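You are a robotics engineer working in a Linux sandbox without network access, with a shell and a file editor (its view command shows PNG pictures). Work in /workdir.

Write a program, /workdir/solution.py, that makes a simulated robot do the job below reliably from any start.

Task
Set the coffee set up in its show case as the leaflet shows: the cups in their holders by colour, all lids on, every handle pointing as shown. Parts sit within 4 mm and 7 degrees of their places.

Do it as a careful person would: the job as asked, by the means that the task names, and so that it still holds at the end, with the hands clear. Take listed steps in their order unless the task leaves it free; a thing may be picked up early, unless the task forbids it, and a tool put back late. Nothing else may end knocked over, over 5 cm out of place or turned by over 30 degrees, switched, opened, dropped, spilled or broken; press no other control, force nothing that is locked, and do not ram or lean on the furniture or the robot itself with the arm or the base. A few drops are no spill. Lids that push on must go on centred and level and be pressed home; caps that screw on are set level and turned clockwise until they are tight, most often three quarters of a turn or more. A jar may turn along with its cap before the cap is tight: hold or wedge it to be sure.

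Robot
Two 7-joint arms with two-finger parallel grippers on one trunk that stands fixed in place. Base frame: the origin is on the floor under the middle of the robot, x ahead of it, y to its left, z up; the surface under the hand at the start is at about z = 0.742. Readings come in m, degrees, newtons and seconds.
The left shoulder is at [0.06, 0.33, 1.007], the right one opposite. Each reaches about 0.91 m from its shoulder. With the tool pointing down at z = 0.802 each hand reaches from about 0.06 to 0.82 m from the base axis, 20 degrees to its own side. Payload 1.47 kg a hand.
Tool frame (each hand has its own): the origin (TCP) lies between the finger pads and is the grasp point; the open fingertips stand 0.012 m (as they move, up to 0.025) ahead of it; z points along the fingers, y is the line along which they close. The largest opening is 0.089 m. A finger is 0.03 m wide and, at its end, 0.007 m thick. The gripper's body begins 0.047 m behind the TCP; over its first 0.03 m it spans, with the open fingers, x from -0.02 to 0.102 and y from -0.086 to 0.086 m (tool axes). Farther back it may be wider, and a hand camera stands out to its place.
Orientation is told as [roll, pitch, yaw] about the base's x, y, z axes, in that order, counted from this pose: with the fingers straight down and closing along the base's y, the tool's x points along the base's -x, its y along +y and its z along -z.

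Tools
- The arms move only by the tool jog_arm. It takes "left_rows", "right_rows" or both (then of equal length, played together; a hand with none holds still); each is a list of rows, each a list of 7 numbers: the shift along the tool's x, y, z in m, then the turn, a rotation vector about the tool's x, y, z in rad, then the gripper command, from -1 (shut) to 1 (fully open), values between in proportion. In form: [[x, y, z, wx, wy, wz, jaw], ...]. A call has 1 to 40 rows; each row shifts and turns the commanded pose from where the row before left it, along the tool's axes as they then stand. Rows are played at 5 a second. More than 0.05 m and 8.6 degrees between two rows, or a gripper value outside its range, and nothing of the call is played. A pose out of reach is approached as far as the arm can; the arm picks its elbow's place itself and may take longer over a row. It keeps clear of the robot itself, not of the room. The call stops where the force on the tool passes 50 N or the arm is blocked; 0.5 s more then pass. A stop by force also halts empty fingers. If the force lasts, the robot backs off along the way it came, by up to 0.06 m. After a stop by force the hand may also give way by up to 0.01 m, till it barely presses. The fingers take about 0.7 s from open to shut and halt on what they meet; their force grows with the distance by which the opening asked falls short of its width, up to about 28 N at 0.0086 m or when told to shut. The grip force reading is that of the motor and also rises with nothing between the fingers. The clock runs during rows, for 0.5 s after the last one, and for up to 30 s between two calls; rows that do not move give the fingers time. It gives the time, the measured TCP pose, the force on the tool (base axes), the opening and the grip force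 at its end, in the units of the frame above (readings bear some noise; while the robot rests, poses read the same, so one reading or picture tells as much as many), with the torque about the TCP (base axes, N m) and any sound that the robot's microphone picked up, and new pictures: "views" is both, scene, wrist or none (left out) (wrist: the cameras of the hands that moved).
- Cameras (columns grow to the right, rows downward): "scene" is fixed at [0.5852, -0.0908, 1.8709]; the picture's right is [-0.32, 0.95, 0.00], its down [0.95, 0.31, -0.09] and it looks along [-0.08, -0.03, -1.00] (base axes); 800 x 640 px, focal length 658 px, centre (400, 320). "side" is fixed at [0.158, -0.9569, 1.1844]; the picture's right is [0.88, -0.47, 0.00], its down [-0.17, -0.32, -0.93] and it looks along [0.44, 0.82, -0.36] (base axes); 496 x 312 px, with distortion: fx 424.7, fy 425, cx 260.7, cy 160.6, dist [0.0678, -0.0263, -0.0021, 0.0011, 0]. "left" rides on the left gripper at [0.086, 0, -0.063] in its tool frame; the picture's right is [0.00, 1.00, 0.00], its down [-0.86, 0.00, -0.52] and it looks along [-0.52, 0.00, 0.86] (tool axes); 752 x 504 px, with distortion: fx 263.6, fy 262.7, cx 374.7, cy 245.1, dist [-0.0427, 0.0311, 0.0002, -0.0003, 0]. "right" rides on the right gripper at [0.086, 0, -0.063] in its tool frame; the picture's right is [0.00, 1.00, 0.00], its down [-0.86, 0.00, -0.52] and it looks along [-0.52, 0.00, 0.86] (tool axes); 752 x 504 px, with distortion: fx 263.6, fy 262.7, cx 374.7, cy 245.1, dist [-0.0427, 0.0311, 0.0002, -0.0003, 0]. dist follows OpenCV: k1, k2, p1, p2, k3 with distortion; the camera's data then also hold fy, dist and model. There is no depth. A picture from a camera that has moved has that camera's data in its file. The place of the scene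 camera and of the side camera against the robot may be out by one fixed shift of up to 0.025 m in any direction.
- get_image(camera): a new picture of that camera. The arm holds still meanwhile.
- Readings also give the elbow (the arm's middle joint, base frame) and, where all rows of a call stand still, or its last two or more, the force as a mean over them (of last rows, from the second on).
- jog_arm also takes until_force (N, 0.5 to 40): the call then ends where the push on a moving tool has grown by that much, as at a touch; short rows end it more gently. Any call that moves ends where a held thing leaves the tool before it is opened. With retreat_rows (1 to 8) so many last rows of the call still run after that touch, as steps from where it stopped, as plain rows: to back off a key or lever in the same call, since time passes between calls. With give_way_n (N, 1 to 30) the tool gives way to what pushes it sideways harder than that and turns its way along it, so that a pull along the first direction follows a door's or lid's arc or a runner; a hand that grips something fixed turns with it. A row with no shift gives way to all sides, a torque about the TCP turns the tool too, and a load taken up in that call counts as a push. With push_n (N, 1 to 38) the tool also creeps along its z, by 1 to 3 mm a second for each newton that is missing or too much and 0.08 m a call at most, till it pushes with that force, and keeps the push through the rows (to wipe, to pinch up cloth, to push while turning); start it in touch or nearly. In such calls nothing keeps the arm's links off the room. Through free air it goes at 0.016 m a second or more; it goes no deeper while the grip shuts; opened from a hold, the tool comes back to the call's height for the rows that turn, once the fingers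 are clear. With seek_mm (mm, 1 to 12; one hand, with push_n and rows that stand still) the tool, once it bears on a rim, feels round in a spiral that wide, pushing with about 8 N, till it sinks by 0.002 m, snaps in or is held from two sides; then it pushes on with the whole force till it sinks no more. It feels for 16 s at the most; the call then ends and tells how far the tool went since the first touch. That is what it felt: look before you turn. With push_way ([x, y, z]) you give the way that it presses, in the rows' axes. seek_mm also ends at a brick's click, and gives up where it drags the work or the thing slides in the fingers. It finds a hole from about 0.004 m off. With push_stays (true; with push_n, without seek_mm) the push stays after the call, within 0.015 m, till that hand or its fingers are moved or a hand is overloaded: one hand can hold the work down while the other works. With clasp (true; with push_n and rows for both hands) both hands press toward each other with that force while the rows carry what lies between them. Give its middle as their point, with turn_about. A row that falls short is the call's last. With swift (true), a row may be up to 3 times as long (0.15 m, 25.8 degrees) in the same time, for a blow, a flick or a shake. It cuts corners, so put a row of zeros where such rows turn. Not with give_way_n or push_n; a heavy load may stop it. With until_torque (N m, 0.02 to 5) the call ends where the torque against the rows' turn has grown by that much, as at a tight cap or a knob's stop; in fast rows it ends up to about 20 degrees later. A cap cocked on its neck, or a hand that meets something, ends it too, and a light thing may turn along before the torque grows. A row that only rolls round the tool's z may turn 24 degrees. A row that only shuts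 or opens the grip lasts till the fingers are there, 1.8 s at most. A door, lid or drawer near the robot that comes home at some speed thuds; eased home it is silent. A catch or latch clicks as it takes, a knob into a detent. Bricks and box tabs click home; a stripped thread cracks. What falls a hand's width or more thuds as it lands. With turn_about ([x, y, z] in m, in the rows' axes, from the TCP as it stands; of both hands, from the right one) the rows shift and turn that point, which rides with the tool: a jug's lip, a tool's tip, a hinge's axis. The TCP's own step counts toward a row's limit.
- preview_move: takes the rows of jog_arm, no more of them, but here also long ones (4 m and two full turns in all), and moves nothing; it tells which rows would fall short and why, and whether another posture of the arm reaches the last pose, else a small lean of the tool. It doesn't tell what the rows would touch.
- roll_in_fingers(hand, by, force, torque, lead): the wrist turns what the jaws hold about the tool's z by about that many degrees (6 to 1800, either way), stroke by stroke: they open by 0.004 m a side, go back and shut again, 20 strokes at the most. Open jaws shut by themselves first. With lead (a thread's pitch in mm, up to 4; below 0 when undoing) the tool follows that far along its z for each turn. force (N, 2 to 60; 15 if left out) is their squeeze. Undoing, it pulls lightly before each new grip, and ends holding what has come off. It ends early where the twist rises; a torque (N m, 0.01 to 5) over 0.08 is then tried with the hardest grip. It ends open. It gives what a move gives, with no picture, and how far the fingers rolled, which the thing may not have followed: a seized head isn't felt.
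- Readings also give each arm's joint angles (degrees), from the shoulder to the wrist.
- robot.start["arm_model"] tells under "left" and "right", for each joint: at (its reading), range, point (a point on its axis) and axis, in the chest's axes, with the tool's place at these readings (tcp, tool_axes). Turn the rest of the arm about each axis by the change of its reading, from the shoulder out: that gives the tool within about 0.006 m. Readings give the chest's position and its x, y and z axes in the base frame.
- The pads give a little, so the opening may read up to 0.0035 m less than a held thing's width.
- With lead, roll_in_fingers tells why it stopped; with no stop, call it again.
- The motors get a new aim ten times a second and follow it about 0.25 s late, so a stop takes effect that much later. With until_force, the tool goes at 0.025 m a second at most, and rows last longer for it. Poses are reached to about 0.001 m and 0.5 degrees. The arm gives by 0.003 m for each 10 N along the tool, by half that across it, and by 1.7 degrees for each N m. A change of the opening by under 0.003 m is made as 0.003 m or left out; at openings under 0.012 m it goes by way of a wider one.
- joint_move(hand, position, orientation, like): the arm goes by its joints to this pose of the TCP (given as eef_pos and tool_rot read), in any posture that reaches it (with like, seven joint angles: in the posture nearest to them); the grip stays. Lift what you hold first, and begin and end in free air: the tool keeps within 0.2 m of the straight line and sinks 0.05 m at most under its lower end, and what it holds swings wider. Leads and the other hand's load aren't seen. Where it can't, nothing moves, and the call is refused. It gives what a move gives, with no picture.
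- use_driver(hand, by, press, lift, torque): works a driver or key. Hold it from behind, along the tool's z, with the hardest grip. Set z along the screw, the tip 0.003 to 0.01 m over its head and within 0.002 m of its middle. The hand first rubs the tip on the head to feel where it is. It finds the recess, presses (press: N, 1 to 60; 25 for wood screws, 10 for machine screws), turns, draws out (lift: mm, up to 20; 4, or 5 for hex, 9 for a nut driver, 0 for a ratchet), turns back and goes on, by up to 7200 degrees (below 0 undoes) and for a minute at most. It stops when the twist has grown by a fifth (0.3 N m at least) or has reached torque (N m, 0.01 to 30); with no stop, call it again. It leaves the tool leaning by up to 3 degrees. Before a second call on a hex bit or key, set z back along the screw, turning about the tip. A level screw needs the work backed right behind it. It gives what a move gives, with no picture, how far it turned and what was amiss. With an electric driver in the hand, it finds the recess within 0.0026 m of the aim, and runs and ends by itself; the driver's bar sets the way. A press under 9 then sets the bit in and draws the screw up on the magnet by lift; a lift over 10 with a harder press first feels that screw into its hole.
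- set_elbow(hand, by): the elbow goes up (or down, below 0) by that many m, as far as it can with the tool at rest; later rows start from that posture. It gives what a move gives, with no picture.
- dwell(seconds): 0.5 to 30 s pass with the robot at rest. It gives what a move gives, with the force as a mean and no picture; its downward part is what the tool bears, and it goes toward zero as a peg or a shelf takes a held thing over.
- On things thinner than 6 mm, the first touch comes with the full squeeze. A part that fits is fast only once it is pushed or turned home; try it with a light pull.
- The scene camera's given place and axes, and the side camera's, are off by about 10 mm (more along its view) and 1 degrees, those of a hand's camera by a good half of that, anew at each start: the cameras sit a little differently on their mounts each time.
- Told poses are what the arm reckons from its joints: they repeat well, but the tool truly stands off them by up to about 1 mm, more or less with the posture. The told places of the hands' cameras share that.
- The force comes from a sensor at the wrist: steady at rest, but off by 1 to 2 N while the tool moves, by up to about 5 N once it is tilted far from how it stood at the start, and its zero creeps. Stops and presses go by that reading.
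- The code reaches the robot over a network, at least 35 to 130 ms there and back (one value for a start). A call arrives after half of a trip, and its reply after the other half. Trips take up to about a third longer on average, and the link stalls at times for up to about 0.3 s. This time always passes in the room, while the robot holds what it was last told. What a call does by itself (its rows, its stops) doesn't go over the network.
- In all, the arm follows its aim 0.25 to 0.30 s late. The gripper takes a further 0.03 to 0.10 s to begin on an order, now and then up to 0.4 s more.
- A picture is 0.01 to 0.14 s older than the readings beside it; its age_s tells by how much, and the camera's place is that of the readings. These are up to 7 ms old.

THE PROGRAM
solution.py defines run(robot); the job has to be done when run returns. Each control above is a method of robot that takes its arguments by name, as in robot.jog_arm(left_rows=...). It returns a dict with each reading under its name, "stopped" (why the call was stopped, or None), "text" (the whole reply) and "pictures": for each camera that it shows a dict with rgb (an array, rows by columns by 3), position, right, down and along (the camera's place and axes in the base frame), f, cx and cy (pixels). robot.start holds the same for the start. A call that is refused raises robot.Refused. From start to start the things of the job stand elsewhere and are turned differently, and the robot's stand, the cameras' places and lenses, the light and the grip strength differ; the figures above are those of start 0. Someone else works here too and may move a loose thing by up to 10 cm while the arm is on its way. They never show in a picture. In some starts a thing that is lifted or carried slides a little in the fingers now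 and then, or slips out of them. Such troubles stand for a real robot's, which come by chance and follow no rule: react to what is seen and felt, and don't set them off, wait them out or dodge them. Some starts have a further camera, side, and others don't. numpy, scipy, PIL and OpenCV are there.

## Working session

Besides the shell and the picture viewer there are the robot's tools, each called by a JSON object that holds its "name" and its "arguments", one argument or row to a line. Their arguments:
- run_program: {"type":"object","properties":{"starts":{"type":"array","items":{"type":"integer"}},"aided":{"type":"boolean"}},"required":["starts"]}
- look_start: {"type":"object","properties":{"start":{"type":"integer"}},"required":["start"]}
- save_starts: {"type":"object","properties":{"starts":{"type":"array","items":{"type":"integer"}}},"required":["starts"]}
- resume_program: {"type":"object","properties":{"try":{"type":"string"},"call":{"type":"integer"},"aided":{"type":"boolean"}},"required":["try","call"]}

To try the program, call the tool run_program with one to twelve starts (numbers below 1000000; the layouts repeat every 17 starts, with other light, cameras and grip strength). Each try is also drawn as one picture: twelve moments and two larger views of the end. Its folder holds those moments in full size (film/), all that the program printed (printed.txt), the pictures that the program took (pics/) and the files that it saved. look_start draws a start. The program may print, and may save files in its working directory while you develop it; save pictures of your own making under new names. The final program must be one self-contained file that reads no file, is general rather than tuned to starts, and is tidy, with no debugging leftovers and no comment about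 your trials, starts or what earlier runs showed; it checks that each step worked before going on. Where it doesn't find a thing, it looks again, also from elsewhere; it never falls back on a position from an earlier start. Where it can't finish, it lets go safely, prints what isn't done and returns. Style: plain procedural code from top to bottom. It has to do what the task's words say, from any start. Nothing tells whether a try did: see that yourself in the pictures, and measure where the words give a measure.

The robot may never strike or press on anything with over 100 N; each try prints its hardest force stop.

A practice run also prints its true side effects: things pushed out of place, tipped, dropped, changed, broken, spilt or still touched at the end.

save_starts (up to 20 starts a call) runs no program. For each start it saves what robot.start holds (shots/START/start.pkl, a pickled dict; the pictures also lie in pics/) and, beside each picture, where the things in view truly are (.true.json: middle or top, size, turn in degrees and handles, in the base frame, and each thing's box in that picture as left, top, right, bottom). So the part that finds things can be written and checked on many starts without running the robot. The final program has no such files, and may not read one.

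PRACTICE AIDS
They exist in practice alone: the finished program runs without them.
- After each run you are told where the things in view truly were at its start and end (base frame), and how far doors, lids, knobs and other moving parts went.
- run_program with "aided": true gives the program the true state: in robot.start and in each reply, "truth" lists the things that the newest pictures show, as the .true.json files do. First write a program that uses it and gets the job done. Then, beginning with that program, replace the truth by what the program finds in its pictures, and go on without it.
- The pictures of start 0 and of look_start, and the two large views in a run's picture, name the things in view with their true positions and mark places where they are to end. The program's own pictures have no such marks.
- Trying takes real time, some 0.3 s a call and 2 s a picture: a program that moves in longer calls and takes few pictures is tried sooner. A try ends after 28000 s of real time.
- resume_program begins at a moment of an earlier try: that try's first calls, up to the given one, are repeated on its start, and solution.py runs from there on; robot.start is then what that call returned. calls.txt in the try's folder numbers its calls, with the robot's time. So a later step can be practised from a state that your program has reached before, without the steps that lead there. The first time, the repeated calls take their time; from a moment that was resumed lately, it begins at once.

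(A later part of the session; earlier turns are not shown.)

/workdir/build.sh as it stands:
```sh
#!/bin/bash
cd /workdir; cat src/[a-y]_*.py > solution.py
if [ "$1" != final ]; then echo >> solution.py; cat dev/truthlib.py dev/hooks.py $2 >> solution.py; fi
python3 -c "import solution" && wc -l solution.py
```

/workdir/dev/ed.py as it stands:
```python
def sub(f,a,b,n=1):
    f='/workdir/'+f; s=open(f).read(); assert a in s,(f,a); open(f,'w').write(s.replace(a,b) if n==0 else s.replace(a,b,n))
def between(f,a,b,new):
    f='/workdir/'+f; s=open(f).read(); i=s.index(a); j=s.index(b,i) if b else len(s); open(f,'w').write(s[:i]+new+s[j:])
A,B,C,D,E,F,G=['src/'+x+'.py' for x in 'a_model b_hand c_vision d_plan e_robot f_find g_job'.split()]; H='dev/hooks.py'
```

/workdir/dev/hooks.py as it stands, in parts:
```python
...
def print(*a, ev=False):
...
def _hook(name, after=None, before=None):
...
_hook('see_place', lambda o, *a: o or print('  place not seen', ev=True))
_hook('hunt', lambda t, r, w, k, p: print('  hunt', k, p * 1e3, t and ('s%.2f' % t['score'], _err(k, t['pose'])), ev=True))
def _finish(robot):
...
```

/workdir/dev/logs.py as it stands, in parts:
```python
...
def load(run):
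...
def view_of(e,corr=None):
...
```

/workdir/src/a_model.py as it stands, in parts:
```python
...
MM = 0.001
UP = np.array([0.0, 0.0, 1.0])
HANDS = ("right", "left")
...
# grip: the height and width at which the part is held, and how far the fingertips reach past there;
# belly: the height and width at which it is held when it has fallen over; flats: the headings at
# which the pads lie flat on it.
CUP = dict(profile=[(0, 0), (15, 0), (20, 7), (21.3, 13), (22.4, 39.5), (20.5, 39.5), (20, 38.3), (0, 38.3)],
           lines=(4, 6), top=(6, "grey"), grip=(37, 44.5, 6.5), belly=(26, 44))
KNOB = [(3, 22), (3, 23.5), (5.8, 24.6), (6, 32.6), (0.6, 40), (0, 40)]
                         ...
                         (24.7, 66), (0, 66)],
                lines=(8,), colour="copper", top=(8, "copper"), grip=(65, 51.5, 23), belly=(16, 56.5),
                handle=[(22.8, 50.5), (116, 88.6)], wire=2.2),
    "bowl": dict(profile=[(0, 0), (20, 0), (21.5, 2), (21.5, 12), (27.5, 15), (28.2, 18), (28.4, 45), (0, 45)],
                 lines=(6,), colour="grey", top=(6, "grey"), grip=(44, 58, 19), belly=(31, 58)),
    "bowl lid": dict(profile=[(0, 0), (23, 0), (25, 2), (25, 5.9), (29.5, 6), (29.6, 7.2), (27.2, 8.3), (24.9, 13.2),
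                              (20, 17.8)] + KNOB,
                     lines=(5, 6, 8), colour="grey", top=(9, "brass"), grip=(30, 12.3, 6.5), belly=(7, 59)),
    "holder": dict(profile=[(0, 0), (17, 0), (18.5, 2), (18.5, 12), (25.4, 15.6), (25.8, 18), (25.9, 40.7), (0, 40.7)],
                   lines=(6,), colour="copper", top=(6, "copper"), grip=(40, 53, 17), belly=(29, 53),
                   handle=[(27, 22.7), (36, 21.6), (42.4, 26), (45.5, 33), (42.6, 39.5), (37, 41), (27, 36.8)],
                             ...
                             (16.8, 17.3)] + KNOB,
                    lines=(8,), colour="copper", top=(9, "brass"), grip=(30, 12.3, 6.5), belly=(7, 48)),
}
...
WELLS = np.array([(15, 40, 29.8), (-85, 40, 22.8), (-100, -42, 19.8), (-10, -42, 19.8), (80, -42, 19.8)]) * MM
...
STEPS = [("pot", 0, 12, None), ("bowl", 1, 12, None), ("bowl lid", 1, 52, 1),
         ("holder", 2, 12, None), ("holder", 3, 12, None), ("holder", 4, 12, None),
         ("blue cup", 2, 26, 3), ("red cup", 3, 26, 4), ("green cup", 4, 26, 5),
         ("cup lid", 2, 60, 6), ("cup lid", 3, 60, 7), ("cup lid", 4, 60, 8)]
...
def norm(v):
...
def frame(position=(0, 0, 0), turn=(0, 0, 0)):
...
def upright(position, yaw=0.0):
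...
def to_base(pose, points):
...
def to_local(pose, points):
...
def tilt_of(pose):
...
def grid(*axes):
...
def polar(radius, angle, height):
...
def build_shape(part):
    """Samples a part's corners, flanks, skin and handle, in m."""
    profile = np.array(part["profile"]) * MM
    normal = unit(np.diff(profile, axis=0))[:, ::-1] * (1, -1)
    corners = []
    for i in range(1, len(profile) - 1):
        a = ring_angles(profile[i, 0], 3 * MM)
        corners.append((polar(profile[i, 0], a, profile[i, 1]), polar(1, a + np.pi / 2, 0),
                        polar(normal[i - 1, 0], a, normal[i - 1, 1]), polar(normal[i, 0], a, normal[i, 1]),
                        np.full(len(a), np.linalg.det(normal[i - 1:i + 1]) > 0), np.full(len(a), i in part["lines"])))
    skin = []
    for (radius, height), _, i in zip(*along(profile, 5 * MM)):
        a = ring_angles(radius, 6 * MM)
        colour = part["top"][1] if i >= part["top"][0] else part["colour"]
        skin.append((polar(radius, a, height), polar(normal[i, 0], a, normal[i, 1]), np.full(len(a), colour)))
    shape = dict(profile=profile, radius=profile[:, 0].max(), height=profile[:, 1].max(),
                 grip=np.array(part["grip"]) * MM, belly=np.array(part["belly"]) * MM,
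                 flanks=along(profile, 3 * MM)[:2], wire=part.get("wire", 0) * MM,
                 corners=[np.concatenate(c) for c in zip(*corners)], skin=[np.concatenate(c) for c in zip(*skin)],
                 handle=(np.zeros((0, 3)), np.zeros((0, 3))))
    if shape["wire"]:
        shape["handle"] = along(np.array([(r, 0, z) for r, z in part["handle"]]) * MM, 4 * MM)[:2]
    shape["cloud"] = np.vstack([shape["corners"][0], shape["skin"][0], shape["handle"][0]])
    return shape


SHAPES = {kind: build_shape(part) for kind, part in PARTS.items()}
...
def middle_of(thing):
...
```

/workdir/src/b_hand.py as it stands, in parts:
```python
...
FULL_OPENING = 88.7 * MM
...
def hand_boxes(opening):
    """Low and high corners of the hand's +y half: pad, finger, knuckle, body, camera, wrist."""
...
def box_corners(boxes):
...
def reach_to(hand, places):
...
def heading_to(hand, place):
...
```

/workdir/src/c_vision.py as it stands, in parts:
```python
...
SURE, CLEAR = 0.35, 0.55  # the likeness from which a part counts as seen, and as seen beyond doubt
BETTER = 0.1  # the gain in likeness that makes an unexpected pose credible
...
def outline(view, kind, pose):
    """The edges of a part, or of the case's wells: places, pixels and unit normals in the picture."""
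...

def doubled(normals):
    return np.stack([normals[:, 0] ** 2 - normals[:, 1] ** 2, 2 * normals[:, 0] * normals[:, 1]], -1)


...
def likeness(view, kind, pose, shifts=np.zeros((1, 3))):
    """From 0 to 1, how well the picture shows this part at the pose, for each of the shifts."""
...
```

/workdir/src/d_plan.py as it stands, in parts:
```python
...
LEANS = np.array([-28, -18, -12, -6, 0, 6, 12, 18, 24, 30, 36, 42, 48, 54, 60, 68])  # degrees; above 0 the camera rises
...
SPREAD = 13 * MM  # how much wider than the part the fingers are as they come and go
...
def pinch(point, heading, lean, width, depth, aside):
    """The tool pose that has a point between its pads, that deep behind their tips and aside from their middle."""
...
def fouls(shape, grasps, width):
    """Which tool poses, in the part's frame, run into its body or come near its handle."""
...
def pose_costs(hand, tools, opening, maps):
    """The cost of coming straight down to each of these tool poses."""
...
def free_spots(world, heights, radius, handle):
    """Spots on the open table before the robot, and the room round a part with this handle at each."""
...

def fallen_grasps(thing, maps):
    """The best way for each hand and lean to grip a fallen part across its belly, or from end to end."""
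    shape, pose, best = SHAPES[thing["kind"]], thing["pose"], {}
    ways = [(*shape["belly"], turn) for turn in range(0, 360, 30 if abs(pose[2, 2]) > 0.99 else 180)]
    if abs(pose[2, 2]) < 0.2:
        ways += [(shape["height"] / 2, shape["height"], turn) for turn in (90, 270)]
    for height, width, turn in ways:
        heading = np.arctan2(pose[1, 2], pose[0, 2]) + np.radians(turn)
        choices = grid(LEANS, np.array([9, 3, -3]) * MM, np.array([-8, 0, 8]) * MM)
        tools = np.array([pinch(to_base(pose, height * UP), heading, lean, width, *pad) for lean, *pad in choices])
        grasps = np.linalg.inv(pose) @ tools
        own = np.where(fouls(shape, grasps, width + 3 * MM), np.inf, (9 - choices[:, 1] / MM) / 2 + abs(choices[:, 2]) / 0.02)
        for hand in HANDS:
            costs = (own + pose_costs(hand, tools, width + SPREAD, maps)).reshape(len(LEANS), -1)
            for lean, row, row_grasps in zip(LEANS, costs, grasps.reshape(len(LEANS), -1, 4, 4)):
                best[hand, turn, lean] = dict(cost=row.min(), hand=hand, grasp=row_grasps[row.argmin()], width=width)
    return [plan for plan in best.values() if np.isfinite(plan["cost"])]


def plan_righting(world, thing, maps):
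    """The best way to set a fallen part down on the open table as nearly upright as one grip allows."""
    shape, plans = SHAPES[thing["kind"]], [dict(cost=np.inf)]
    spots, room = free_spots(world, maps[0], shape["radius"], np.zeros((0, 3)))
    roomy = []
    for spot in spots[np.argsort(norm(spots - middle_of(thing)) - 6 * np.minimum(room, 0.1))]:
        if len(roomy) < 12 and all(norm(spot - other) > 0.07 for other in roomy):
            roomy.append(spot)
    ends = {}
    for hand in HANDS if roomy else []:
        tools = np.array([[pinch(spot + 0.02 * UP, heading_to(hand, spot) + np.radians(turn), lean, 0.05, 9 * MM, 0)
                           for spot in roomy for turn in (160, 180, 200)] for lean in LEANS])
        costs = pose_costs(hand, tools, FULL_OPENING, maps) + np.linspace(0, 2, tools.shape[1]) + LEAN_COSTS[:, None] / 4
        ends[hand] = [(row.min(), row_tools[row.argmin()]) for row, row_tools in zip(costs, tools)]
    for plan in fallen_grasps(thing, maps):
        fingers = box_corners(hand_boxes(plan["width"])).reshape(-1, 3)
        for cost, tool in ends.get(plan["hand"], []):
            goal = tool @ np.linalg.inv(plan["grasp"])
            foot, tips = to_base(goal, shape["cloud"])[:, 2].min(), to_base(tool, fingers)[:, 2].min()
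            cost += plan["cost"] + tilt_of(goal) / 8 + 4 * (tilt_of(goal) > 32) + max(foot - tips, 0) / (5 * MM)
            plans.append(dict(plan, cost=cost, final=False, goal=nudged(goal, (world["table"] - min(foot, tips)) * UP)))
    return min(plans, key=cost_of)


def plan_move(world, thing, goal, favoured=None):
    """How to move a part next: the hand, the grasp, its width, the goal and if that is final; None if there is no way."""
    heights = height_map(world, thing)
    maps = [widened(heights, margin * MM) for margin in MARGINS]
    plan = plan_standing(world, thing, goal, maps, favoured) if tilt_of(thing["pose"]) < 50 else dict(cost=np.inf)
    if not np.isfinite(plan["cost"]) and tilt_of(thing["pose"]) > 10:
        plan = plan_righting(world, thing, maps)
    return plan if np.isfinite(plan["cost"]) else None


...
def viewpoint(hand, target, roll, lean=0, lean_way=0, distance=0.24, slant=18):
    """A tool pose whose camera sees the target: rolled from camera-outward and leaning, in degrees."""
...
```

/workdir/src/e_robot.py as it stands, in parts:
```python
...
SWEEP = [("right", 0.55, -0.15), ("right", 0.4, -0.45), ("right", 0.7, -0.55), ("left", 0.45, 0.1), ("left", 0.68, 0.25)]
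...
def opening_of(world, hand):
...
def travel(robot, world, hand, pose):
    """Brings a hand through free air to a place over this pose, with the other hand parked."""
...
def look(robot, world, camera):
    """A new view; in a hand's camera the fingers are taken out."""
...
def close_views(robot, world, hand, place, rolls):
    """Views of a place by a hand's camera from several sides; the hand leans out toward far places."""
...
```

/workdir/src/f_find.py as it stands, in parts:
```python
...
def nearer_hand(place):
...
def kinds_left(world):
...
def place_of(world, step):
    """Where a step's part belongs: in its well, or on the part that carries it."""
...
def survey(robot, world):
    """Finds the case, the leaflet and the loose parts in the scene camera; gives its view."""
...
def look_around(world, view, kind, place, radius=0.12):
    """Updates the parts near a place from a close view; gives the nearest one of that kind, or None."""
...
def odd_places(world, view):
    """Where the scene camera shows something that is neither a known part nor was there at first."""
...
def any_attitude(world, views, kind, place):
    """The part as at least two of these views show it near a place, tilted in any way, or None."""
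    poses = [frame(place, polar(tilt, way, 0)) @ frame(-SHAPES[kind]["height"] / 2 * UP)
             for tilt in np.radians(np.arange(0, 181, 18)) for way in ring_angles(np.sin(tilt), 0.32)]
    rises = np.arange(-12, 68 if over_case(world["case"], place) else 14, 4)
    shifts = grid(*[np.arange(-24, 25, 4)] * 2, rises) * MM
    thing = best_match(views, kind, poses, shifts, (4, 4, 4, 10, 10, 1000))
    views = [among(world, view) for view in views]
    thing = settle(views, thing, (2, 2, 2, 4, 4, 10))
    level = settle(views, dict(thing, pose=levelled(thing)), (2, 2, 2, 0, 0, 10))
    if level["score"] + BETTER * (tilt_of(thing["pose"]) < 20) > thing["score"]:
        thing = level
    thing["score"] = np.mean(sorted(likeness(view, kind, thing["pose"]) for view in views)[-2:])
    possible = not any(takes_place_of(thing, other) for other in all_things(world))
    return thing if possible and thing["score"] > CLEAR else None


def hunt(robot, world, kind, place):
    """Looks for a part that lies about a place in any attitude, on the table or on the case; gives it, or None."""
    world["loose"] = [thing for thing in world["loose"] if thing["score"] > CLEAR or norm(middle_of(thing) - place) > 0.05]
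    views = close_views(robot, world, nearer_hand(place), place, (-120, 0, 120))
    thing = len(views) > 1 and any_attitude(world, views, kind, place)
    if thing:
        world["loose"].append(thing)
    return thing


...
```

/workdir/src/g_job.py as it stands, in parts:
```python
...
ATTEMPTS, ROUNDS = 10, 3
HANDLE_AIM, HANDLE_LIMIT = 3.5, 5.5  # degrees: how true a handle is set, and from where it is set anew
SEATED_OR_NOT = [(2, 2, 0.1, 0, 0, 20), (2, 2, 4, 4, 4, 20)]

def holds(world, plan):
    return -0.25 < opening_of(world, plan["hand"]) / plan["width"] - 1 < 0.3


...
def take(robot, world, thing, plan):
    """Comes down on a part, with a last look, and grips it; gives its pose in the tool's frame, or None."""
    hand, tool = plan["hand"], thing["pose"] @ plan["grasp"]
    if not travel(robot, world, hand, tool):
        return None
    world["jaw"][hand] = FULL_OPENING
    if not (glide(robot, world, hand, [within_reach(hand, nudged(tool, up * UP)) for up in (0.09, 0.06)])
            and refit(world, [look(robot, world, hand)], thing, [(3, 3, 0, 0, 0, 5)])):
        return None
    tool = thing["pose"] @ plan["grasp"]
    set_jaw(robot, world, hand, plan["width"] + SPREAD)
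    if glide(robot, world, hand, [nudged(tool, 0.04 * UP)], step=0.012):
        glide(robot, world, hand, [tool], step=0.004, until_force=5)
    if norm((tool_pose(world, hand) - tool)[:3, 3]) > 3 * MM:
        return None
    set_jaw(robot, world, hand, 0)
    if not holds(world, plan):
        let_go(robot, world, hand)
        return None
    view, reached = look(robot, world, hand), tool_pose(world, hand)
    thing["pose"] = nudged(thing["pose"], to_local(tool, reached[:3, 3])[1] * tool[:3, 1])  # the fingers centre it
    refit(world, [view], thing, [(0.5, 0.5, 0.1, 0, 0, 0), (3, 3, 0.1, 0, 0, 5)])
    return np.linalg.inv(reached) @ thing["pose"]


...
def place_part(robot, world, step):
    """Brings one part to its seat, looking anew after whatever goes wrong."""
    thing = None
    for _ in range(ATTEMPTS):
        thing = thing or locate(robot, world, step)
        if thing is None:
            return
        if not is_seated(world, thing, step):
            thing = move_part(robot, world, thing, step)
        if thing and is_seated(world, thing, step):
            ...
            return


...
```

```bash
cd /workdir && cat > /tmp/e5.py <<'E'
exec(open('dev/ed.py').read())
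sub(C,'def doubled(normals):','''def unexplained(view):
    """The view with the edges of the parts that it knows of taken out."""
    free = view["free"].copy()
    for thing in view["others"]:
        for pixel in outline(view, thing["kind"], thing["pose"])[1]:
            cv2.circle(free, np.rint(pixel).astype(int).tolist(), 2, 0, -1)
    return dict(view, free=free)


def doubled(normals):''')
sub(F,'sorted(likeness(view, kind, thing["pose"]) for view in views)','sorted(likeness(unexplained(view), kind, thing["pose"]) for view in views)')
E
python3 /tmp/e5.py; export OMP_NUM_THREADS=1; (timeout 560 python3 dev/hu3.py 013_start7 & timeout 560 python3 dev/hu3.py 013_start6; wait); (python3 dev/hu2.py 1 2 3 4 5 9 | cut -c1-32 > /tmp/o1 & python3 dev/hu2.py 10 11 14 21 22 24 | cut -c1-32 > /tmp/o2; wait); paste /tmp/o1 /tmp/o2
```

```text
pot#65:0.59 | bowl lid#234:0.23 | bowl lid#243:0.13 | bowl lid#252:0.30 | holder#388:0.09 | blue cup#518:0.03 | blue cup#527:0.85 | red cup#644:0.20 | green cup#761:0.03 | cup lid#850:0.15 | cup lid#908:0.02 | cup lid#983:-
holder#156:0.15 | holder#165:0.41 | holder#174:0.11 | holder#332:0.11 | holder#785:0.07 | holder#818:0.14 | holder#869:0.14 | red cup#1025:0.35 | cup lid#1180:0.13 | cup lid#1198:0.05 | cup lid#1207:- | holder#1296:0.30
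1 bowl tilt 67/69 s0.64 [0.42 0.	10 cup lid tilt 124/126 s0.68 [0
2 bowl lid tilt 48/48 s0.64 [0.6	11 cup lid tilt 39/42 s0.70 [0.6
3 holder tilt 67/68 s0.68 [0.66 	14 holder tilt 67/70 s0.73 [0.72
4 holder tilt 5/0 s0.69 [0.63 0.	21 cup lid tilt 124/122 s0.62 [0
5 holder tilt 0/0 s0.70 [0.6  0.	22 cup lid tilt 124/125 s0.64 [0
9 green cup tilt 90/91 s0.86 [0.	24 holder tilt 67/68 s0.71 [0.45
```

```bash
cd /workdir && grep -h "take True" runs/0{09,10,12,13}*/trace.txt | awk '{printf "%.0f\n",$3*1000}' | sort -n | uniq -c | tr '\n' ';'; cat > /tmp/e6.py <<'E'
exec(open('dev/ed.py').read())
sub(F,'return thing if possible and thing["score"] > CLEAR else None','return thing if possible and thing["score"] > CLEAR - BETTER / 2 else None')
between(F,'def hunt',None,'''def hunt(robot, world, kind, places, roll):
    """Looks for a part that lies about one of the places in any attitude; gives it, or None."""
    for place in places:
        views = close_views(robot, world, nearer_hand(place), place, roll + np.array([-115, 0, 115]))
        others = [thing for thing in world["loose"] if norm((middle_of(thing) - place)[:2]) > 0.04
                  or (thing["score"] > CLEAR and thing["kind"] != kind)]
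        thing = len(views) > 1 and any_attitude(dict(world, loose=others), views, kind, place)
        if thing:
            world["loose"] = others + [thing]
            return thing
    return None


def approach(robot, world, thing, step):
    """Brings the hand that is to take a standing part over it; gives the part as seen from there, or None."""
    plan = plan_move(world, thing, place_of(world, step))
    if plan and travel(robot, world, plan["hand"], thing["pose"] @ plan["grasp"]):
        return look_around(world, look(robot, world, plan["hand"]), thing["kind"], thing["pose"][:3, 3])
    return None


def sweep(robot, world, kind):
    """Searches the whole table with the hands' cameras for a standing part; gives it, or None."""
    for hand, x, y in SWEEP:
        place = np.array([x, y, world["table"]])
        if travel(robot, world, hand, viewpoint(hand, place, 0, 10, distance=0.42)):
            thing = look_around(world, look(robot, world, hand), kind, place, 0.27)
            if thing:
                return thing
    return None


def locate(robot, world, step, wary):
    """Finds a part for this step, a stray one first, and has it seen from close by; None if there is none.

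    If wary, a part that seems to stand upright is looked at from all sides as well.
    """
    kind, view = STEPS[step][0], survey(robot, world)
    standing = [thing for thing in world["loose"] if thing["kind"] == kind]
    standing.sort(key=lambda thing: (thing["score"] < CLEAR, to_local(world["case"], middle_of(thing))[0]))
    odd = odd_places(world, view)
    wells = [to_base(world["case"], np.array([x, y, 0.03])) for x, y, _ in WELLS]
    found = None
    if sum(thing["score"] > CLEAR for thing in standing) < kinds_left(world).count(kind):
        found = hunt(robot, world, kind, odd[:3] + [wells[STEPS[step][1]]], 0)
    for thing in standing:
        if wary:
            found = found or hunt(robot, world, kind, [middle_of(thing)], -35)
        found = found or approach(robot, world, thing, step) or hunt(robot, world, kind, [middle_of(thing)], 0)
    return found or hunt(robot, world, kind, odd[:5] + wells, 35) or sweep(robot, world, kind)
''')
sub(G,'''    for _ in range(ATTEMPTS):
        thing = thing or locate(robot, world, step)''','''    for attempt in range(ATTEMPTS):
        thing = thing or locate(robot, world, step, wary=attempt > 1)''')
sub(G,'HANDLE_AIM, HANDLE_LIMIT = 3.5, 5.5','HANDLE_AIM, HANDLE_LIMIT = 3.5, 4.5')
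sub(G,'''def holds(world, plan):
    return -0.25 < opening_of(world, plan["hand"]) / plan["width"] - 1 < 0.3''','''def holds(world, plan, slack=0.3):
    """True if the fingers stand about as wide as the part is, give or take that share."""
    return abs(opening_of(world, plan["hand"]) - plan["width"]) < max(slack * plan["width"], 3.5 * MM)''')
sub(G,'''    if not holds(world, plan):
        let_go''','''    if not holds(world, plan, 0.1):
        let_go''')
between(D,'def fallen_grasps','def plan_righting','''def fallen_grasps(thing, maps):
    """The best way for each hand and lean to grip a fallen part across its belly, or from end to end."""
    shape, pose, plans = SHAPES[thing["kind"]], thing["pose"], []
    ways = [(*shape["belly"], turn) for turn in range(0, 360, 45 if abs(pose[2, 2]) > 0.99 else 180)]
    if abs(pose[2, 2]) < 0.2:
        ways += [(shape["height"] / 2, shape["height"], turn) for turn in (90, 270)]
    choices = grid(LEANS, (0, -15, 15), np.array([9, 3, -3]) * MM, np.array([0, -8, 8]) * MM)
    _, skews, depths, asides = choices.T
    drawbacks = abs(skews) / 3 + (9 * MM - depths) / (2 * MM) + abs(asides) / (20 * MM)
    for height, width, turn in ways:
        point, heading = to_base(pose, height * UP), np.arctan2(pose[1, 2], pose[0, 2])
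        tools = np.array([pinch(point, heading + np.radians(turn + skew), lean, width, depth, aside)
                          for lean, skew, depth, aside in choices])
        grasps = np.linalg.inv(pose) @ tools
        for hand in HANDS:
            for row in np.split(np.arange(len(choices)), len(LEANS)):
                costs = drawbacks[row] + pose_costs(hand, tools[row], width + SPREAD, maps)
                costs[fouls(shape, grasps[row], width + 6 * MM)] = np.inf
                plans.append(dict(cost=costs.min(), hand=hand, grasp=grasps[row[costs.argmin()]], width=width))
    return [plan for plan in plans if np.isfinite(plan["cost"])]


''')
sub(H,"_hook('hunt', lambda t, r, w, k, p: print('  hunt', k, p * 1e3,","_hook('any_attitude', lambda t, w, v, k, p: print('  hunt', k, p * 1e3,")
E
python3 /tmp/e6.py; cat > dev/hu4.py <<'E'
exec(open('/workdir/dev/logs.py').read())
import os
cases=pickle.load(open('dev/hunts.pkl','rb'))
cache=pickle.load(open('dev/hunts2.pkl','rb')) if os.path.exists('dev/hunts2.pkl') else {}
for i in (1,2,3,6,7,9,10,11,14,19,20,21,22,24):
    c=cases[i]; t=c['true']; w=c['es'][0]['world']
    w['loose']=[o for o in w['loose'] if norm((middle_of(o)-t['centre'])[:2])>.03]
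    if i not in cache: cache[i]=any_attitude(w,[view_of(e) for e in c['es']],t['kind'],c['place'])
    r=cache[i]; w['loose'].append(r); t0=time.time()
    st=[s for s in range(12) if STEPS[s][0]==t['kind'] and s not in w['placed']][0]
    goal=w['case']@frame((*WELLS[STEPS[st][1],:2],STEPS[st][2]*MM)); p=plan_move(w,r,goal)
    print(i,t['kind'],t['tilt'],to_local(w['case'],t['centre'])*1e3//1,p and ('%s cost %.1f tilt>%.0f final %s'%(p['hand'],p['cost'],tilt_of(p['goal']),p['final'])),'%.1fs'%(time.time()-t0))
pickle.dump(cache,open('dev/hunts2.pkl','wb'))
E
python3 dev/hu4.py
```

```text
     50 12;      1 36;     25 44;     14 45;      1 47;      4 50;     73 52;      4 53;      2 57;      5 58;      5 59;1 bowl 67 [-186.  -28.   28.] left cost 1.8 tilt>1 final False 0.8s
2 bowl lid 48 [ 110. -107.   31.] left cost 1.8 tilt>0 final True 0.1s
3 holder 67 [-186.   19.   19.] left cost 2.4 tilt>2 final False 0.7s
6 blue cup 90 [-121. -223.   22.] right cost 2.0 tilt>2 final False 1.2s
7 red cup 180 [ -34. -164.   20.] left cost 15.9 tilt>78 final False 2.1s
9 green cup 90 [114.   8.  45.] right cost 11.3 tilt>31 final False 0.8s
10 cup lid 124 [-63.   5.  36.] right cost 19.5 tilt>78 final False 0.6s
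11 cup lid 39 [ 30. -77.  50.] right cost 1.1 tilt>0 final True 0.2s
14 holder 67 [-170. -100.   23.] right cost 1.4 tilt>2 final False 0.7s
19 holder 67 [ -13. -145.   21.] left cost 1.5 tilt>1 final False 0.7s
20 red cup 90 [  29. -123.   24.] left cost 3.1 tilt>1 final False 1.2s
21 cup lid 124 [ -50. -254.   14.] left cost 22.1 tilt>95 final False 0.8s
22 cup lid 124 [ -25. -219.   14.] left cost 18.1 tilt>97 final False 0.8s
24 holder 67 [-214.   27.   19.] right cost 5.3 tilt>26 final False 0.6s
```

```bash
cd /workdir && cat > dev/hu5.py <<'E'
exec(open('/workdir/dev/logs.py').read())
cases=pickle.load(open('dev/hunts.pkl','rb'))
def rest(w,kind,xy,way,tilt,spin=0):
    p=frame((0,0,0),polar(np.radians(tilt),way+np.pi/2,0))@upright((0,0,0),way+np.pi+spin); sh=SHAPES[kind]
    p[:2,3]=xy-to_base(p,sh['height']/2*UP)[:2]; p[2,3]=w['table']-to_base(p,sh['cloud'])[:,2].min(); return dict(kind=kind,pose=p,score=.7)
for kind,i,tilt,st,lim in [('cup lid',10,124,9,60),('bowl lid',2,117,2,60),('holder',3,67,3,36),('blue cup',6,90,6,36)][int(sys.argv[1])::2]:
    w=cases[i]['es'][0]['world']; base=[o for o in w['loose'] if o['kind']!=kind]
    for xy in ((.47,-.2),(.66,-.43),(.68,-.0)):
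        out=[]
        for way in range(0,360,45):
            t=rest(w,kind,np.array(xy),np.radians(way),tilt,1.0); seq=[]
            for k in range(4):
                w['loose']=[o for o in base if norm(middle_of(o)[:2]-xy)>.07]+[t]; p=plan_move(w,t,place_of(w,st))
                if not p: seq.append('X'); break
                g=p['goal']; seq.append('%.0f'%tilt_of(g))
                if tilt_of(g)<lim: break
                t=rest(w,kind,middle_of(dict(t,pose=g))[:2],np.arctan2(g[1,2],g[0,2]),tilt,1.0)
            out.append('>'.join(seq))
        print(kind,xy,' '.join(out),flush=True)
E
export OMP_NUM_THREADS=1; (python3 dev/hu5.py 0 >/tmp/o1 & python3 dev/hu5.py 1 > /tmp/o2; wait); cat /tmp/o1 /tmp/o2
```

```text
cup lid (0.47, -0.2) 84>28 66>28 28 36 28 31 48 60
cup lid (0.66, -0.43) 88>70>70>76 84>72>72>72 66>72>72>72 90>72>72>72 56 28 28 72>78>72>72
cup lid (0.68, -0.0) 82>76>76>82 82>76>76>82 28 28 42 48 48 76>76>76>82
holder (0.47, -0.2) 24 1 1 1 1 14 1 1
holder (0.66, -0.43) X X X X 14 X 1 X
holder (0.68, -0.0) X X 1 1 1 20 14 X
bowl lid (0.47, -0.2) 29 29 29 29 35 41 29 29
bowl lid (0.66, -0.43) 57 57 35 63>81>81>81 95>65>65>65 29 35 47
bowl lid (0.68, -0.0) 69>69>69>69 69>69>69>69 29 35 35 29 41 63>69>69>69
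blue cup (0.47, -0.2) 30 20 2 2 2 20 8 20
blue cup (0.66, -0.43) 24 30 38>38>50>38 30 25 20 2 24
blue cup (0.68, -0.0) 48>42>42>42 48>42>42>42 4 4 8 14 14 30
```

```bash
cd /workdir && cat > /tmp/e7.py <<'E'
exec(open('dev/ed.py').read())
sub(A,'belly=(26, 44)','girths=[(26, 44)]'); sub(A,'belly=(16, 56.5)','girths=[(16, 56.5)]'); sub(A,'belly=(31, 58)','girths=[(31, 58), (7, 43)]')
sub(A,'belly=(7, 59)','girths=[(7, 59), (29, 12.3)]'); sub(A,'belly=(29, 53)','girths=[(29, 53), (6, 37)]'); sub(A,'belly=(7, 48)','girths=[(7, 48), (29, 12.3)]')
sub(A,'belly=np.array(part["belly"])','girths=np.array(part["girths"])')
sub(A,'# belly: the height and width at which it is held when it has fallen over;','# girths: the heights and widths at which it is held when it has fallen over;')
sub(D,'''    ways = [(*shape["belly"], turn) for turn in range(0, 360, 45 if abs(pose[2, 2]) > 0.99 else 180)]''',
'''    turns = range(0, 360, 45 if abs(pose[2, 2]) > 0.99 else 180)
    ways = [(height, width, turn) for height, width in shape["girths"] for turn in turns]''')
sub(D,'across its belly, or','across its axis, or')
sub(D,'''                costs[fouls(shape, grasps[row], width + 6 * MM)] = np.inf
''','''                costs += np.where(fouls(shape, grasps[row], width + 6 * MM), np.inf, 2 * (width != ways[0][1]))
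''')
between(D,'def plan_righting','def plan_move','''def landing_cost(hand, pose):
    """How poor a pose is to let go of a part in: one that will lie down again should point its top at the arm."""
    if tilt_of(pose) < 32:
        return tilt_of(pose) / 8
    return 13 + tilt_of(pose) / 12 + 5 * np.cos(np.arctan2(pose[1, 2], pose[0, 2]) - heading_to(hand, pose[:3, 3]))


def plan_righting(world, thing, maps):
    """The best way to set a fallen part down on the open table as nearly upright as one grip allows."""
    shape, plans = SHAPES[thing["kind"]], [dict(cost=np.inf)]
    spots, room = free_spots(world, maps[0], shape["radius"], np.zeros((0, 3)))
    roomy = []
    for spot in spots[np.argsort(norm(spots - middle_of(thing)) + spots[:, 0] - 6 * np.minimum(room, 0.1))]:
        if len(roomy) < 10 and all(norm(spot - other) > 0.07 for other in roomy):
            roomy.append(spot)
    ends = {hand: [] for hand in HANDS}
    for hand in HANDS if roomy else []:
        for lean, turn in grid(LEANS, (60, 160, 200, 300)):
            tools = np.array([pinch(spot + 0.02 * UP, heading_to(hand, spot) + np.radians(turn), lean, 0.05, 9 * MM, 0)
                              for spot in roomy])
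            costs = pose_costs(hand, tools, FULL_OPENING, maps) + np.linspace(0, 3, len(roomy)) + (lean / 48) ** 2
            if np.isfinite(costs.min()):
                ends[hand].append((costs.min(), tools[costs.argmin()]))
    for plan in fallen_grasps(thing, maps):
        fingers = box_corners(hand_boxes(plan["width"])).reshape(-1, 3)
        for cost, tool in ends[plan["hand"]]:
            goal = tool @ np.linalg.inv(plan["grasp"])
            foot, tips = to_base(goal, shape["cloud"])[:, 2].min(), to_base(tool, fingers)[:, 2].min()
            cost += plan["cost"] + landing_cost(plan["hand"], goal) + max(foot - tips, 0) / (5 * MM)
            goal[2, 3] += world["table"] - min(foot, tips)
            plans.append(dict(plan, cost=cost, final=False, goal=goal))
    return min(plans, key=cost_of)


''')
E
python3 /tmp/e7.py; export OMP_NUM_THREADS=1; (python3 dev/hu5.py 0 >/tmp/o1 & python3 dev/hu5.py 1 > /tmp/o2; wait); cat /tmp/o1 /tmp/o2; python3 dev/hu4.py
```

```text
cup lid (0.47, -0.2) 84>28 66>28 28 28 28 28 28 28
cup lid (0.66, -0.43) 62>28 84>90>90>28 66>28 90>90>90>28 31 28 28 28
cup lid (0.68, -0.0) 96>28 31 28 28 28 28 48 31
holder (0.47, -0.2) 16 1 1 1 1 14 1 1
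holder (0.66, -0.43) 17 11 17 11 14 X 1 X
holder (0.68, -0.0) 11 11 1 1 1 14 14 11
bowl lid (0.47, -0.2) 21 29 21 31 21 21 29 29
bowl lid (0.66, -0.43) 31 31 53 31 25 21 31 21
bowl lid (0.68, -0.0) 89>29 25 29 31 31 29 31 25
blue cup (0.47, -0.2) 10 20 2 2 2 2 8 20
blue cup (0.66, -0.43) 4 16 32 10 25 4 2 4
blue cup (0.68, -0.0) 22 22 2 2 8 14 14 22
1 bowl 67 [-186.  -28.   28.] left cost 1.5 tilt>1 final False 1.5s
2 bowl lid 48 [ 110. -107.   31.] left cost 1.8 tilt>0 final True 0.2s
3 holder 67 [-186.   19.   19.] left cost 1.9 tilt>2 final False 1.4s
6 blue cup 90 [-121. -223.   22.] right cost 1.8 tilt>2 final False 1.5s
7 red cup 180 [ -34. -164.   20.] left cost 17.0 tilt>78 final False 2.4s
9 green cup 90 [114.   8.  45.] right cost 7.5 tilt>31 final False 1.1s
10 cup lid 124 [-63.   5.  36.] right cost 19.8 tilt>98 final False 1.3s
11 cup lid 39 [ 30. -77.  50.] right cost 1.1 tilt>0 final True 0.2s
14 holder 67 [-170. -100.   23.] right cost 1.4 tilt>2 final False 1.4s
19 holder 67 [ -13. -145.   21.] left cost 1.4 tilt>1 final False 1.4s
20 red cup 90 [  29. -123.   24.] left cost 2.7 tilt>1 final False 1.4s
21 cup lid 124 [ -50. -254.   14.] left cost 22.1 tilt>95 final False 1.4s
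22 cup lid 124 [ -25. -219.   14.] right cost 18.2 tilt>97 final False 1.5s
24 holder 67 [-214.   27.   19.] left cost 4.3 tilt>8 final False 1.3s
```

```bash
cd /workdir && cat > /tmp/e8.py <<'E'
exec(open('dev/ed.py').read())
sub(D,'norm(spots - middle_of(thing)) + spots[:, 0] - 6','norm(spots - middle_of(thing)) - 6')
sub(D,'''            costs = pose_costs(hand, tools, FULL_OPENING, maps) + np.linspace(0, 3, len(roomy)) + (lean / 48) ** 2
''','''            costs = pose_costs(hand, tools, FULL_OPENING, maps) + np.linspace(0, 3, len(roomy))
            costs += (lean / 48) ** 2 + ((reach_to(hand, tools[:, :3, 3]) - 0.52) / 0.1) ** 2
''')
sub(D,'len(roomy) < 10','len(roomy) < 14')
E
python3 /tmp/e8.py; export OMP_NUM_THREADS=1; (python3 dev/hu5.py 0 >/tmp/o1 & python3 dev/hu5.py 1 > /tmp/o2; wait); cat /tmp/o1 /tmp/o2; ./build.sh dev dev/drop.py
```

```text
cup lid (0.47, -0.2) 84>28 66>28 28 28 28 28 28 28
cup lid (0.66, -0.43) 76>28 84>28 66>28 90>28 31 28 28 28
cup lid (0.68, -0.0) 96>28 31 28 28 28 28 48 31
holder (0.47, -0.2) 14 1 1 1 1 14 1 1
holder (0.66, -0.43) 17 11 17 11 14 X 1 X
holder (0.68, -0.0) 25 25 1 1 1 14 14 25
bowl lid (0.47, -0.2) 21 29 21 31 29 29 29 29
bowl lid (0.66, -0.43) 31 31 53 31 25 21 31 21
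bowl lid (0.68, -0.0) 89>21 25 29 31 31 29 31 25
blue cup (0.47, -0.2) 10 20 2 2 2 2 2 20
blue cup (0.66, -0.43) 4 16 32 10 25 4 2 4
blue cup (0.68, -0.0) 22 22 2 2 8 14 14 22
1588 solution.py
```

{"name": "run_program", "arguments": {
  "starts": [6,8],
  "aided": true
}}

```text
start 6: the program ran to its end; ended at 3381 s after 1643 calls; force stops 0; side effects: none; picture: runs/014_start6/film.png
truly, at the start (base frame, m): copper cup holder middle [0.436, -0.078, 0.771], turned -38.0 degrees; blue china cup middle [0.731, -0.403, 0.769], turned -127.0 degrees; copper cup lid middle [0.327, -0.439, 0.769], turned -2.0 degrees; copper cup holder middle [0.653, 0.074, 0.771], turned 49.0 degrees; red china cup middle [0.449, -0.294, 0.769], turned 30.0 degrees; copper cup lid middle [0.536, -0.489, 0.769], turned 167.0 degrees; copper cup holder middle [0.776, 0.037, 0.771], turned 99.0 degrees; green china cup middle [0.59, -0.4, 0.769], turned -166.0 degrees; copper cup lid middle [0.771, -0.491, 0.769], turned -89.0 degrees; tinned sweet bowl middle [0.56, 0.149, 0.772], turned 153.0 degrees; tinned bowl lid middle [0.645, -0.637, 0.769], turned -104.0 degrees; long-handled coffee pot middle [0.71, 0.229, 0.795], turned -76.0 degrees; velvet-lined show case middle [0.651, -0.172, 0.762], turned -94.0 degrees
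truly, at the end (base frame, m): copper cup holder middle [0.601, -0.258, 0.783], turned -94.0 degrees; blue china cup middle [0.616, -0.07, 0.795], turned -136.0 degrees; copper cup lid middle [0.616, -0.07, 0.829], turned 135.0 degrees; copper cup holder middle [0.615, -0.079, 0.783], turned -95.0 degrees; red china cup middle [0.281, -0.161, 0.772], turned -40.0 degrees; copper cup lid middle [0.536, -0.489, 0.769], turned 167.0 degrees; copper cup holder middle [0.609, -0.17, 0.783], turned -93.0 degrees; green china cup middle [0.602, -0.248, 0.795], turned -143.0 degrees; copper cup lid middle [0.601, -0.248, 0.829], turned -118.0 degrees; tinned sweet bowl middle [0.698, -0.089, 0.784], turned 125.0 degrees; tinned bowl lid middle [0.699, -0.09, 0.821], turned -66.0 degrees; long-handled coffee pot middle [0.687, -0.234, 0.807], turned -94.0 degrees

Not in place: red cup, cup lid END 2.1/0/y0 2.2/0 3.3/0 0.9/0/y-1 1.8/0/y1 0.8/0/y0 1.9/0 328.6/90 0.6/0 1.9/0 88.4/0 1.5/0 real 3070

start 8: the program ran to its end; ended at 7116 s after 2929 calls; force stops 0; side effects: none; picture: runs/014_start8/film.png
truly, at the start (base frame, m): copper cup holder middle [0.669, 0.291, 0.761], turned 106.0 degrees; blue china cup middle [0.85, -0.338, 0.759], turned -173.0 degrees; copper cup lid middle [0.485, -0.364, 0.759], turned -45.0 degrees; copper cup holder middle [0.609, 0.188, 0.761], turned 106.0 degrees; red china cup middle [0.504, -0.258, 0.759], turned 121.0 degrees; copper cup lid middle [0.654, -0.354, 0.759], turned -66.0 degrees; copper cup holder middle [0.829, 0.24, 0.761], turned 113.0 degrees; green china cup middle [0.755, -0.287, 0.759], turned 6.0 degrees; copper cup lid middle [0.741, -0.44, 0.759], turned 61.0 degrees; tinned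 sweet bowl middle [0.557, 0.392, 0.762], turned 68.0 degrees; tinned bowl lid middle [0.622, -0.48, 0.759], turned -146.0 degrees; long-handled coffee pot middle [0.379, -0.014, 0.784], turned 130.0 degrees; velvet-lined show case middle [0.652, -0.067, 0.751], turned -91.0 degrees
truly, at the end (base frame, m): copper cup holder middle [0.612, 0.024, 0.773], turned -92.0 degrees; blue china cup middle [0.612, 0.036, 0.785], turned -92.0 degrees; copper cup lid middle [0.612, 0.036, 0.819], turned 8.0 degrees; copper cup holder middle [0.617, -0.339, 0.761], turned 125.0 degrees; red china cup middle [0.621, -0.347, 0.773], turned -145.0 degrees; copper cup lid middle [0.61, -0.147, 0.819], turned 72.0 degrees; copper cup holder middle [0.61, -0.157, 0.773], turned -89.0 degrees; green china cup middle [0.61, -0.148, 0.785], turned -73.0 degrees; copper cup lid middle [0.653, -0.18, 0.775], turned -96.0 degrees; tinned sweet bowl middle [0.693, 0.018, 0.774], turned -35.0 degrees; tinned bowl lid middle [0.693, 0.019, 0.811], turned 111.0 degrees; long-handled coffee pot middle [0.688, -0.125, 0.796], turned -98.0 degrees

Not in place: pot, holder, red cup, cup lid END 1.6/0/y-7 1.6/0 2.3/0 0.7/0/y-1 90.4/0/y2 0.5/0/y2 2.4/0 291.1/0 1.8/0 2.4/0 90.7/0 0.9/0 real 6671
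```

```bash
cd /workdir; grep -E "STEP|DROP|hunt.*\(|plan None|RELAY|False|STOP|REFUSED|twist|REVIEW|not seen|glide fail" runs/014_start6/trace.txt | sed 's/err\[[^]]*\]//; s/ j7.*//; s/  */ /g' | cut -c1-130 | awk '/STEP/{delete c} {k=$1 $2 $3; c[k]++; if (c[k]<=2) print}' | head -64
```

```text
 REFUSED joint_move it found no way there; nothing moved [0.08440360796934428, -0.6089345154656888, 1.037]
STEP 0 pot #38 t 56.2 real 36
DROP pot (array([-43.7, 28.3, 75. ]), 16)
 hunt pot [689.4 -83.6 778. ] ('s0.79', ' y0.2 tilt 0.0/0')
STEP 1 bowl #97 t 172.5 real 142
DROP bowl (array([-72.2, 12.1, 47. ]), 0)
 hunt bowl [672.3 -99.4 778. ] ('s0.83', ' y0.0 tilt 0.0/0')
STEP 2 bowl lid #169 t 302.6 real 253
DROP bowl lid (array([ 94., -35., 44.]), 0)
 hunt bowl lid [ 607.2 -259.4 778. ] ('s0.87', ' y0.0 tilt 0.0/0')
STEP 3 holder #229 t 417.5 real 353
DROP holder (array([-128. , -15.2, 47. ]), 6)
 hunt holder [652.7 -40.8 778. ] ('s0.71', ' y-0.8 tilt 0.0/6')
STEP 4 holder #326 t 632.5 real 564
 REFUSED joint_move it found no way there; nothing moved [0.6733301021157632, -0.19170588755453724, 0.9380020629615624]
 plan holder [778. 28.1] s0.73 y-0.5 tilt 0.0/0 left cost 5.0 RELAY [590. 79.5] tilt 0 lean 18>18
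 plan holder [777.3 28.6] s0.78 y-3.0 tilt 0.0/0 left cost 3.7 RELAY [670. 69.5] tilt 0 lean 18>18
 STOP glide in row 7 (left hand): the held thing left the tool; the comm
DROP holder (array([-88.6, -41.9, 35. ]), 0)
 hunt holder [631.6 32.3 768.4] ('s0.81', ' y0.9 tilt 0.0/0')
 seat False 7
 seat False 7
 REFUSED joint_move it found no way there; nothing moved [0.580602529448888, 0.036993296252115684, 0.9380020629615624]
 hunt holder [632.3 33.4 768.4] ('s0.82', ' y0.4 tilt 0.0/0')
 hunt holder [632.5 30.5 768.4] ('s0.80', ' y0.7 tilt 0.0/0')
STEP 5 holder #730 t 1606.8 real 1528
DROP holder (array([ 68. , -75.4, 48. ]), 5)
 hunt holder [ 578.3 -227.6 778. ] ('s0.75', ' y0.6 tilt 0.0/5')
 STOP glide in row 4 (right hand): the held thing left the tool; the com
 hunt holder [ 608.3 -251.9 778. ] ('s0.76', ' y-0.7 tilt 0.0/0')
 twist 16.0 > 0.6
STEP 6 blue cup #851 t 1893.2 real 1805
DROP blue cup (array([177.6, -26.2, 24. ]), 68)
 hunt blue cup [ 605.4 -338.3 778. ] ('s0.88', ' y0.0 tilt 68.5/68')
 plan blue cup [ 606.8 -327.1] s0.88 y0.0 tilt 68.5/68 right cost 4.5 RELAY [440.4 -88.3] tilt 1 lean -28>42
 hunt blue cup [441.1 -88.8 767.8] ('s0.91', ' y0.0 tilt 0.0/0')
STEP 7 red cup #938 t 2045.6 real 1917
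DROP red cup (array([ 101. , -230.2, 24. ]), 90)
 hunt red cup [ 409.6 -245.9 778. ] ('s0.86', ' y0.0 tilt 90.2/90')
 plan red cup [ 429.4 -242.4] s0.86 y0.0 tilt 90.2/90 left cost 3.4 RELAY [ 370.8 -124.4] tilt 8 lean 54>-28
 REFUSED joint_move it found no way there; nothing moved [0.3966930305104113, -0.2611132253563055, 0.9380020629615624]
 REFUSED joint_move it found no way there; nothing moved [0.3966930305104113, -0.2611132253563055, 0.9380020629615624]
 take False 0.0889
 hunt red cup [ 409.6 -245.9 778. ] ('s0.85', ' y0.0 tilt 90.0/90')
 plan red cup [ 429.3 -242.5] s0.85 y0.0 tilt 90.0/90 left cost 3.3 RELAY [ 370.8 -124.3] tilt 8 lean 54>-28
 take False 0.0889
STEP 8 green cup #1096 t 2363.7 real 2192
DROP green cup (array([123.6, -16.6, 44. ]), 0)
 hunt green cup [ 637.7 -302.8 778. ] ('s0.92', ' y0.0 tilt 0.0/0')
STEP 9 cup lid #1164 t 2483.8 real 2299
DROP cup lid (array([ 13.6, -156.1, 21. ]), 0)
STEP 11 cup lid #1216 t 2561.4 real 2363
DROP cup lid (array([ 55.3, -137.6, 21. ]), 0)
REVIEW [5, 7, 10] [1.0, 0.2, 0.2, 12.1]
 twist 12.1 > 0.4
STEP 7 red cup #1319 t 2707.4 real 2485
 hunt red cup [ 276. -152.2 778. ] ('s0.87', ' y0.0 tilt 91.3/90')
 plan red cup [ 292.4 -144.4] s0.87 y0.0 tilt 91.3/90 left cost 1.5 RELAY [ 360.3 -122.3] tilt 3 lean 60>-28
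 REFUSED joint_move it found no way there; nothing moved [0.2686350319620542, -0.1746749375983214, 0.9380020629615624]
 REFUSED joint_move it found no way there; nothing moved [0.2686350319620542, -0.1746749375983214, 0.9380020629615624]
 take False 0.0889
 hunt red cup [ 276. -152.2 778. ] ('s0.86', ' y0.0 tilt 91.3/90')
 plan red cup [ 292.3 -144.5] s0.86 y0.0 tilt 91.3/90 left cost 1.5 RELAY [ 360.3 -122.2] tilt 3 lean 60>-28
 take False 0.0889
```

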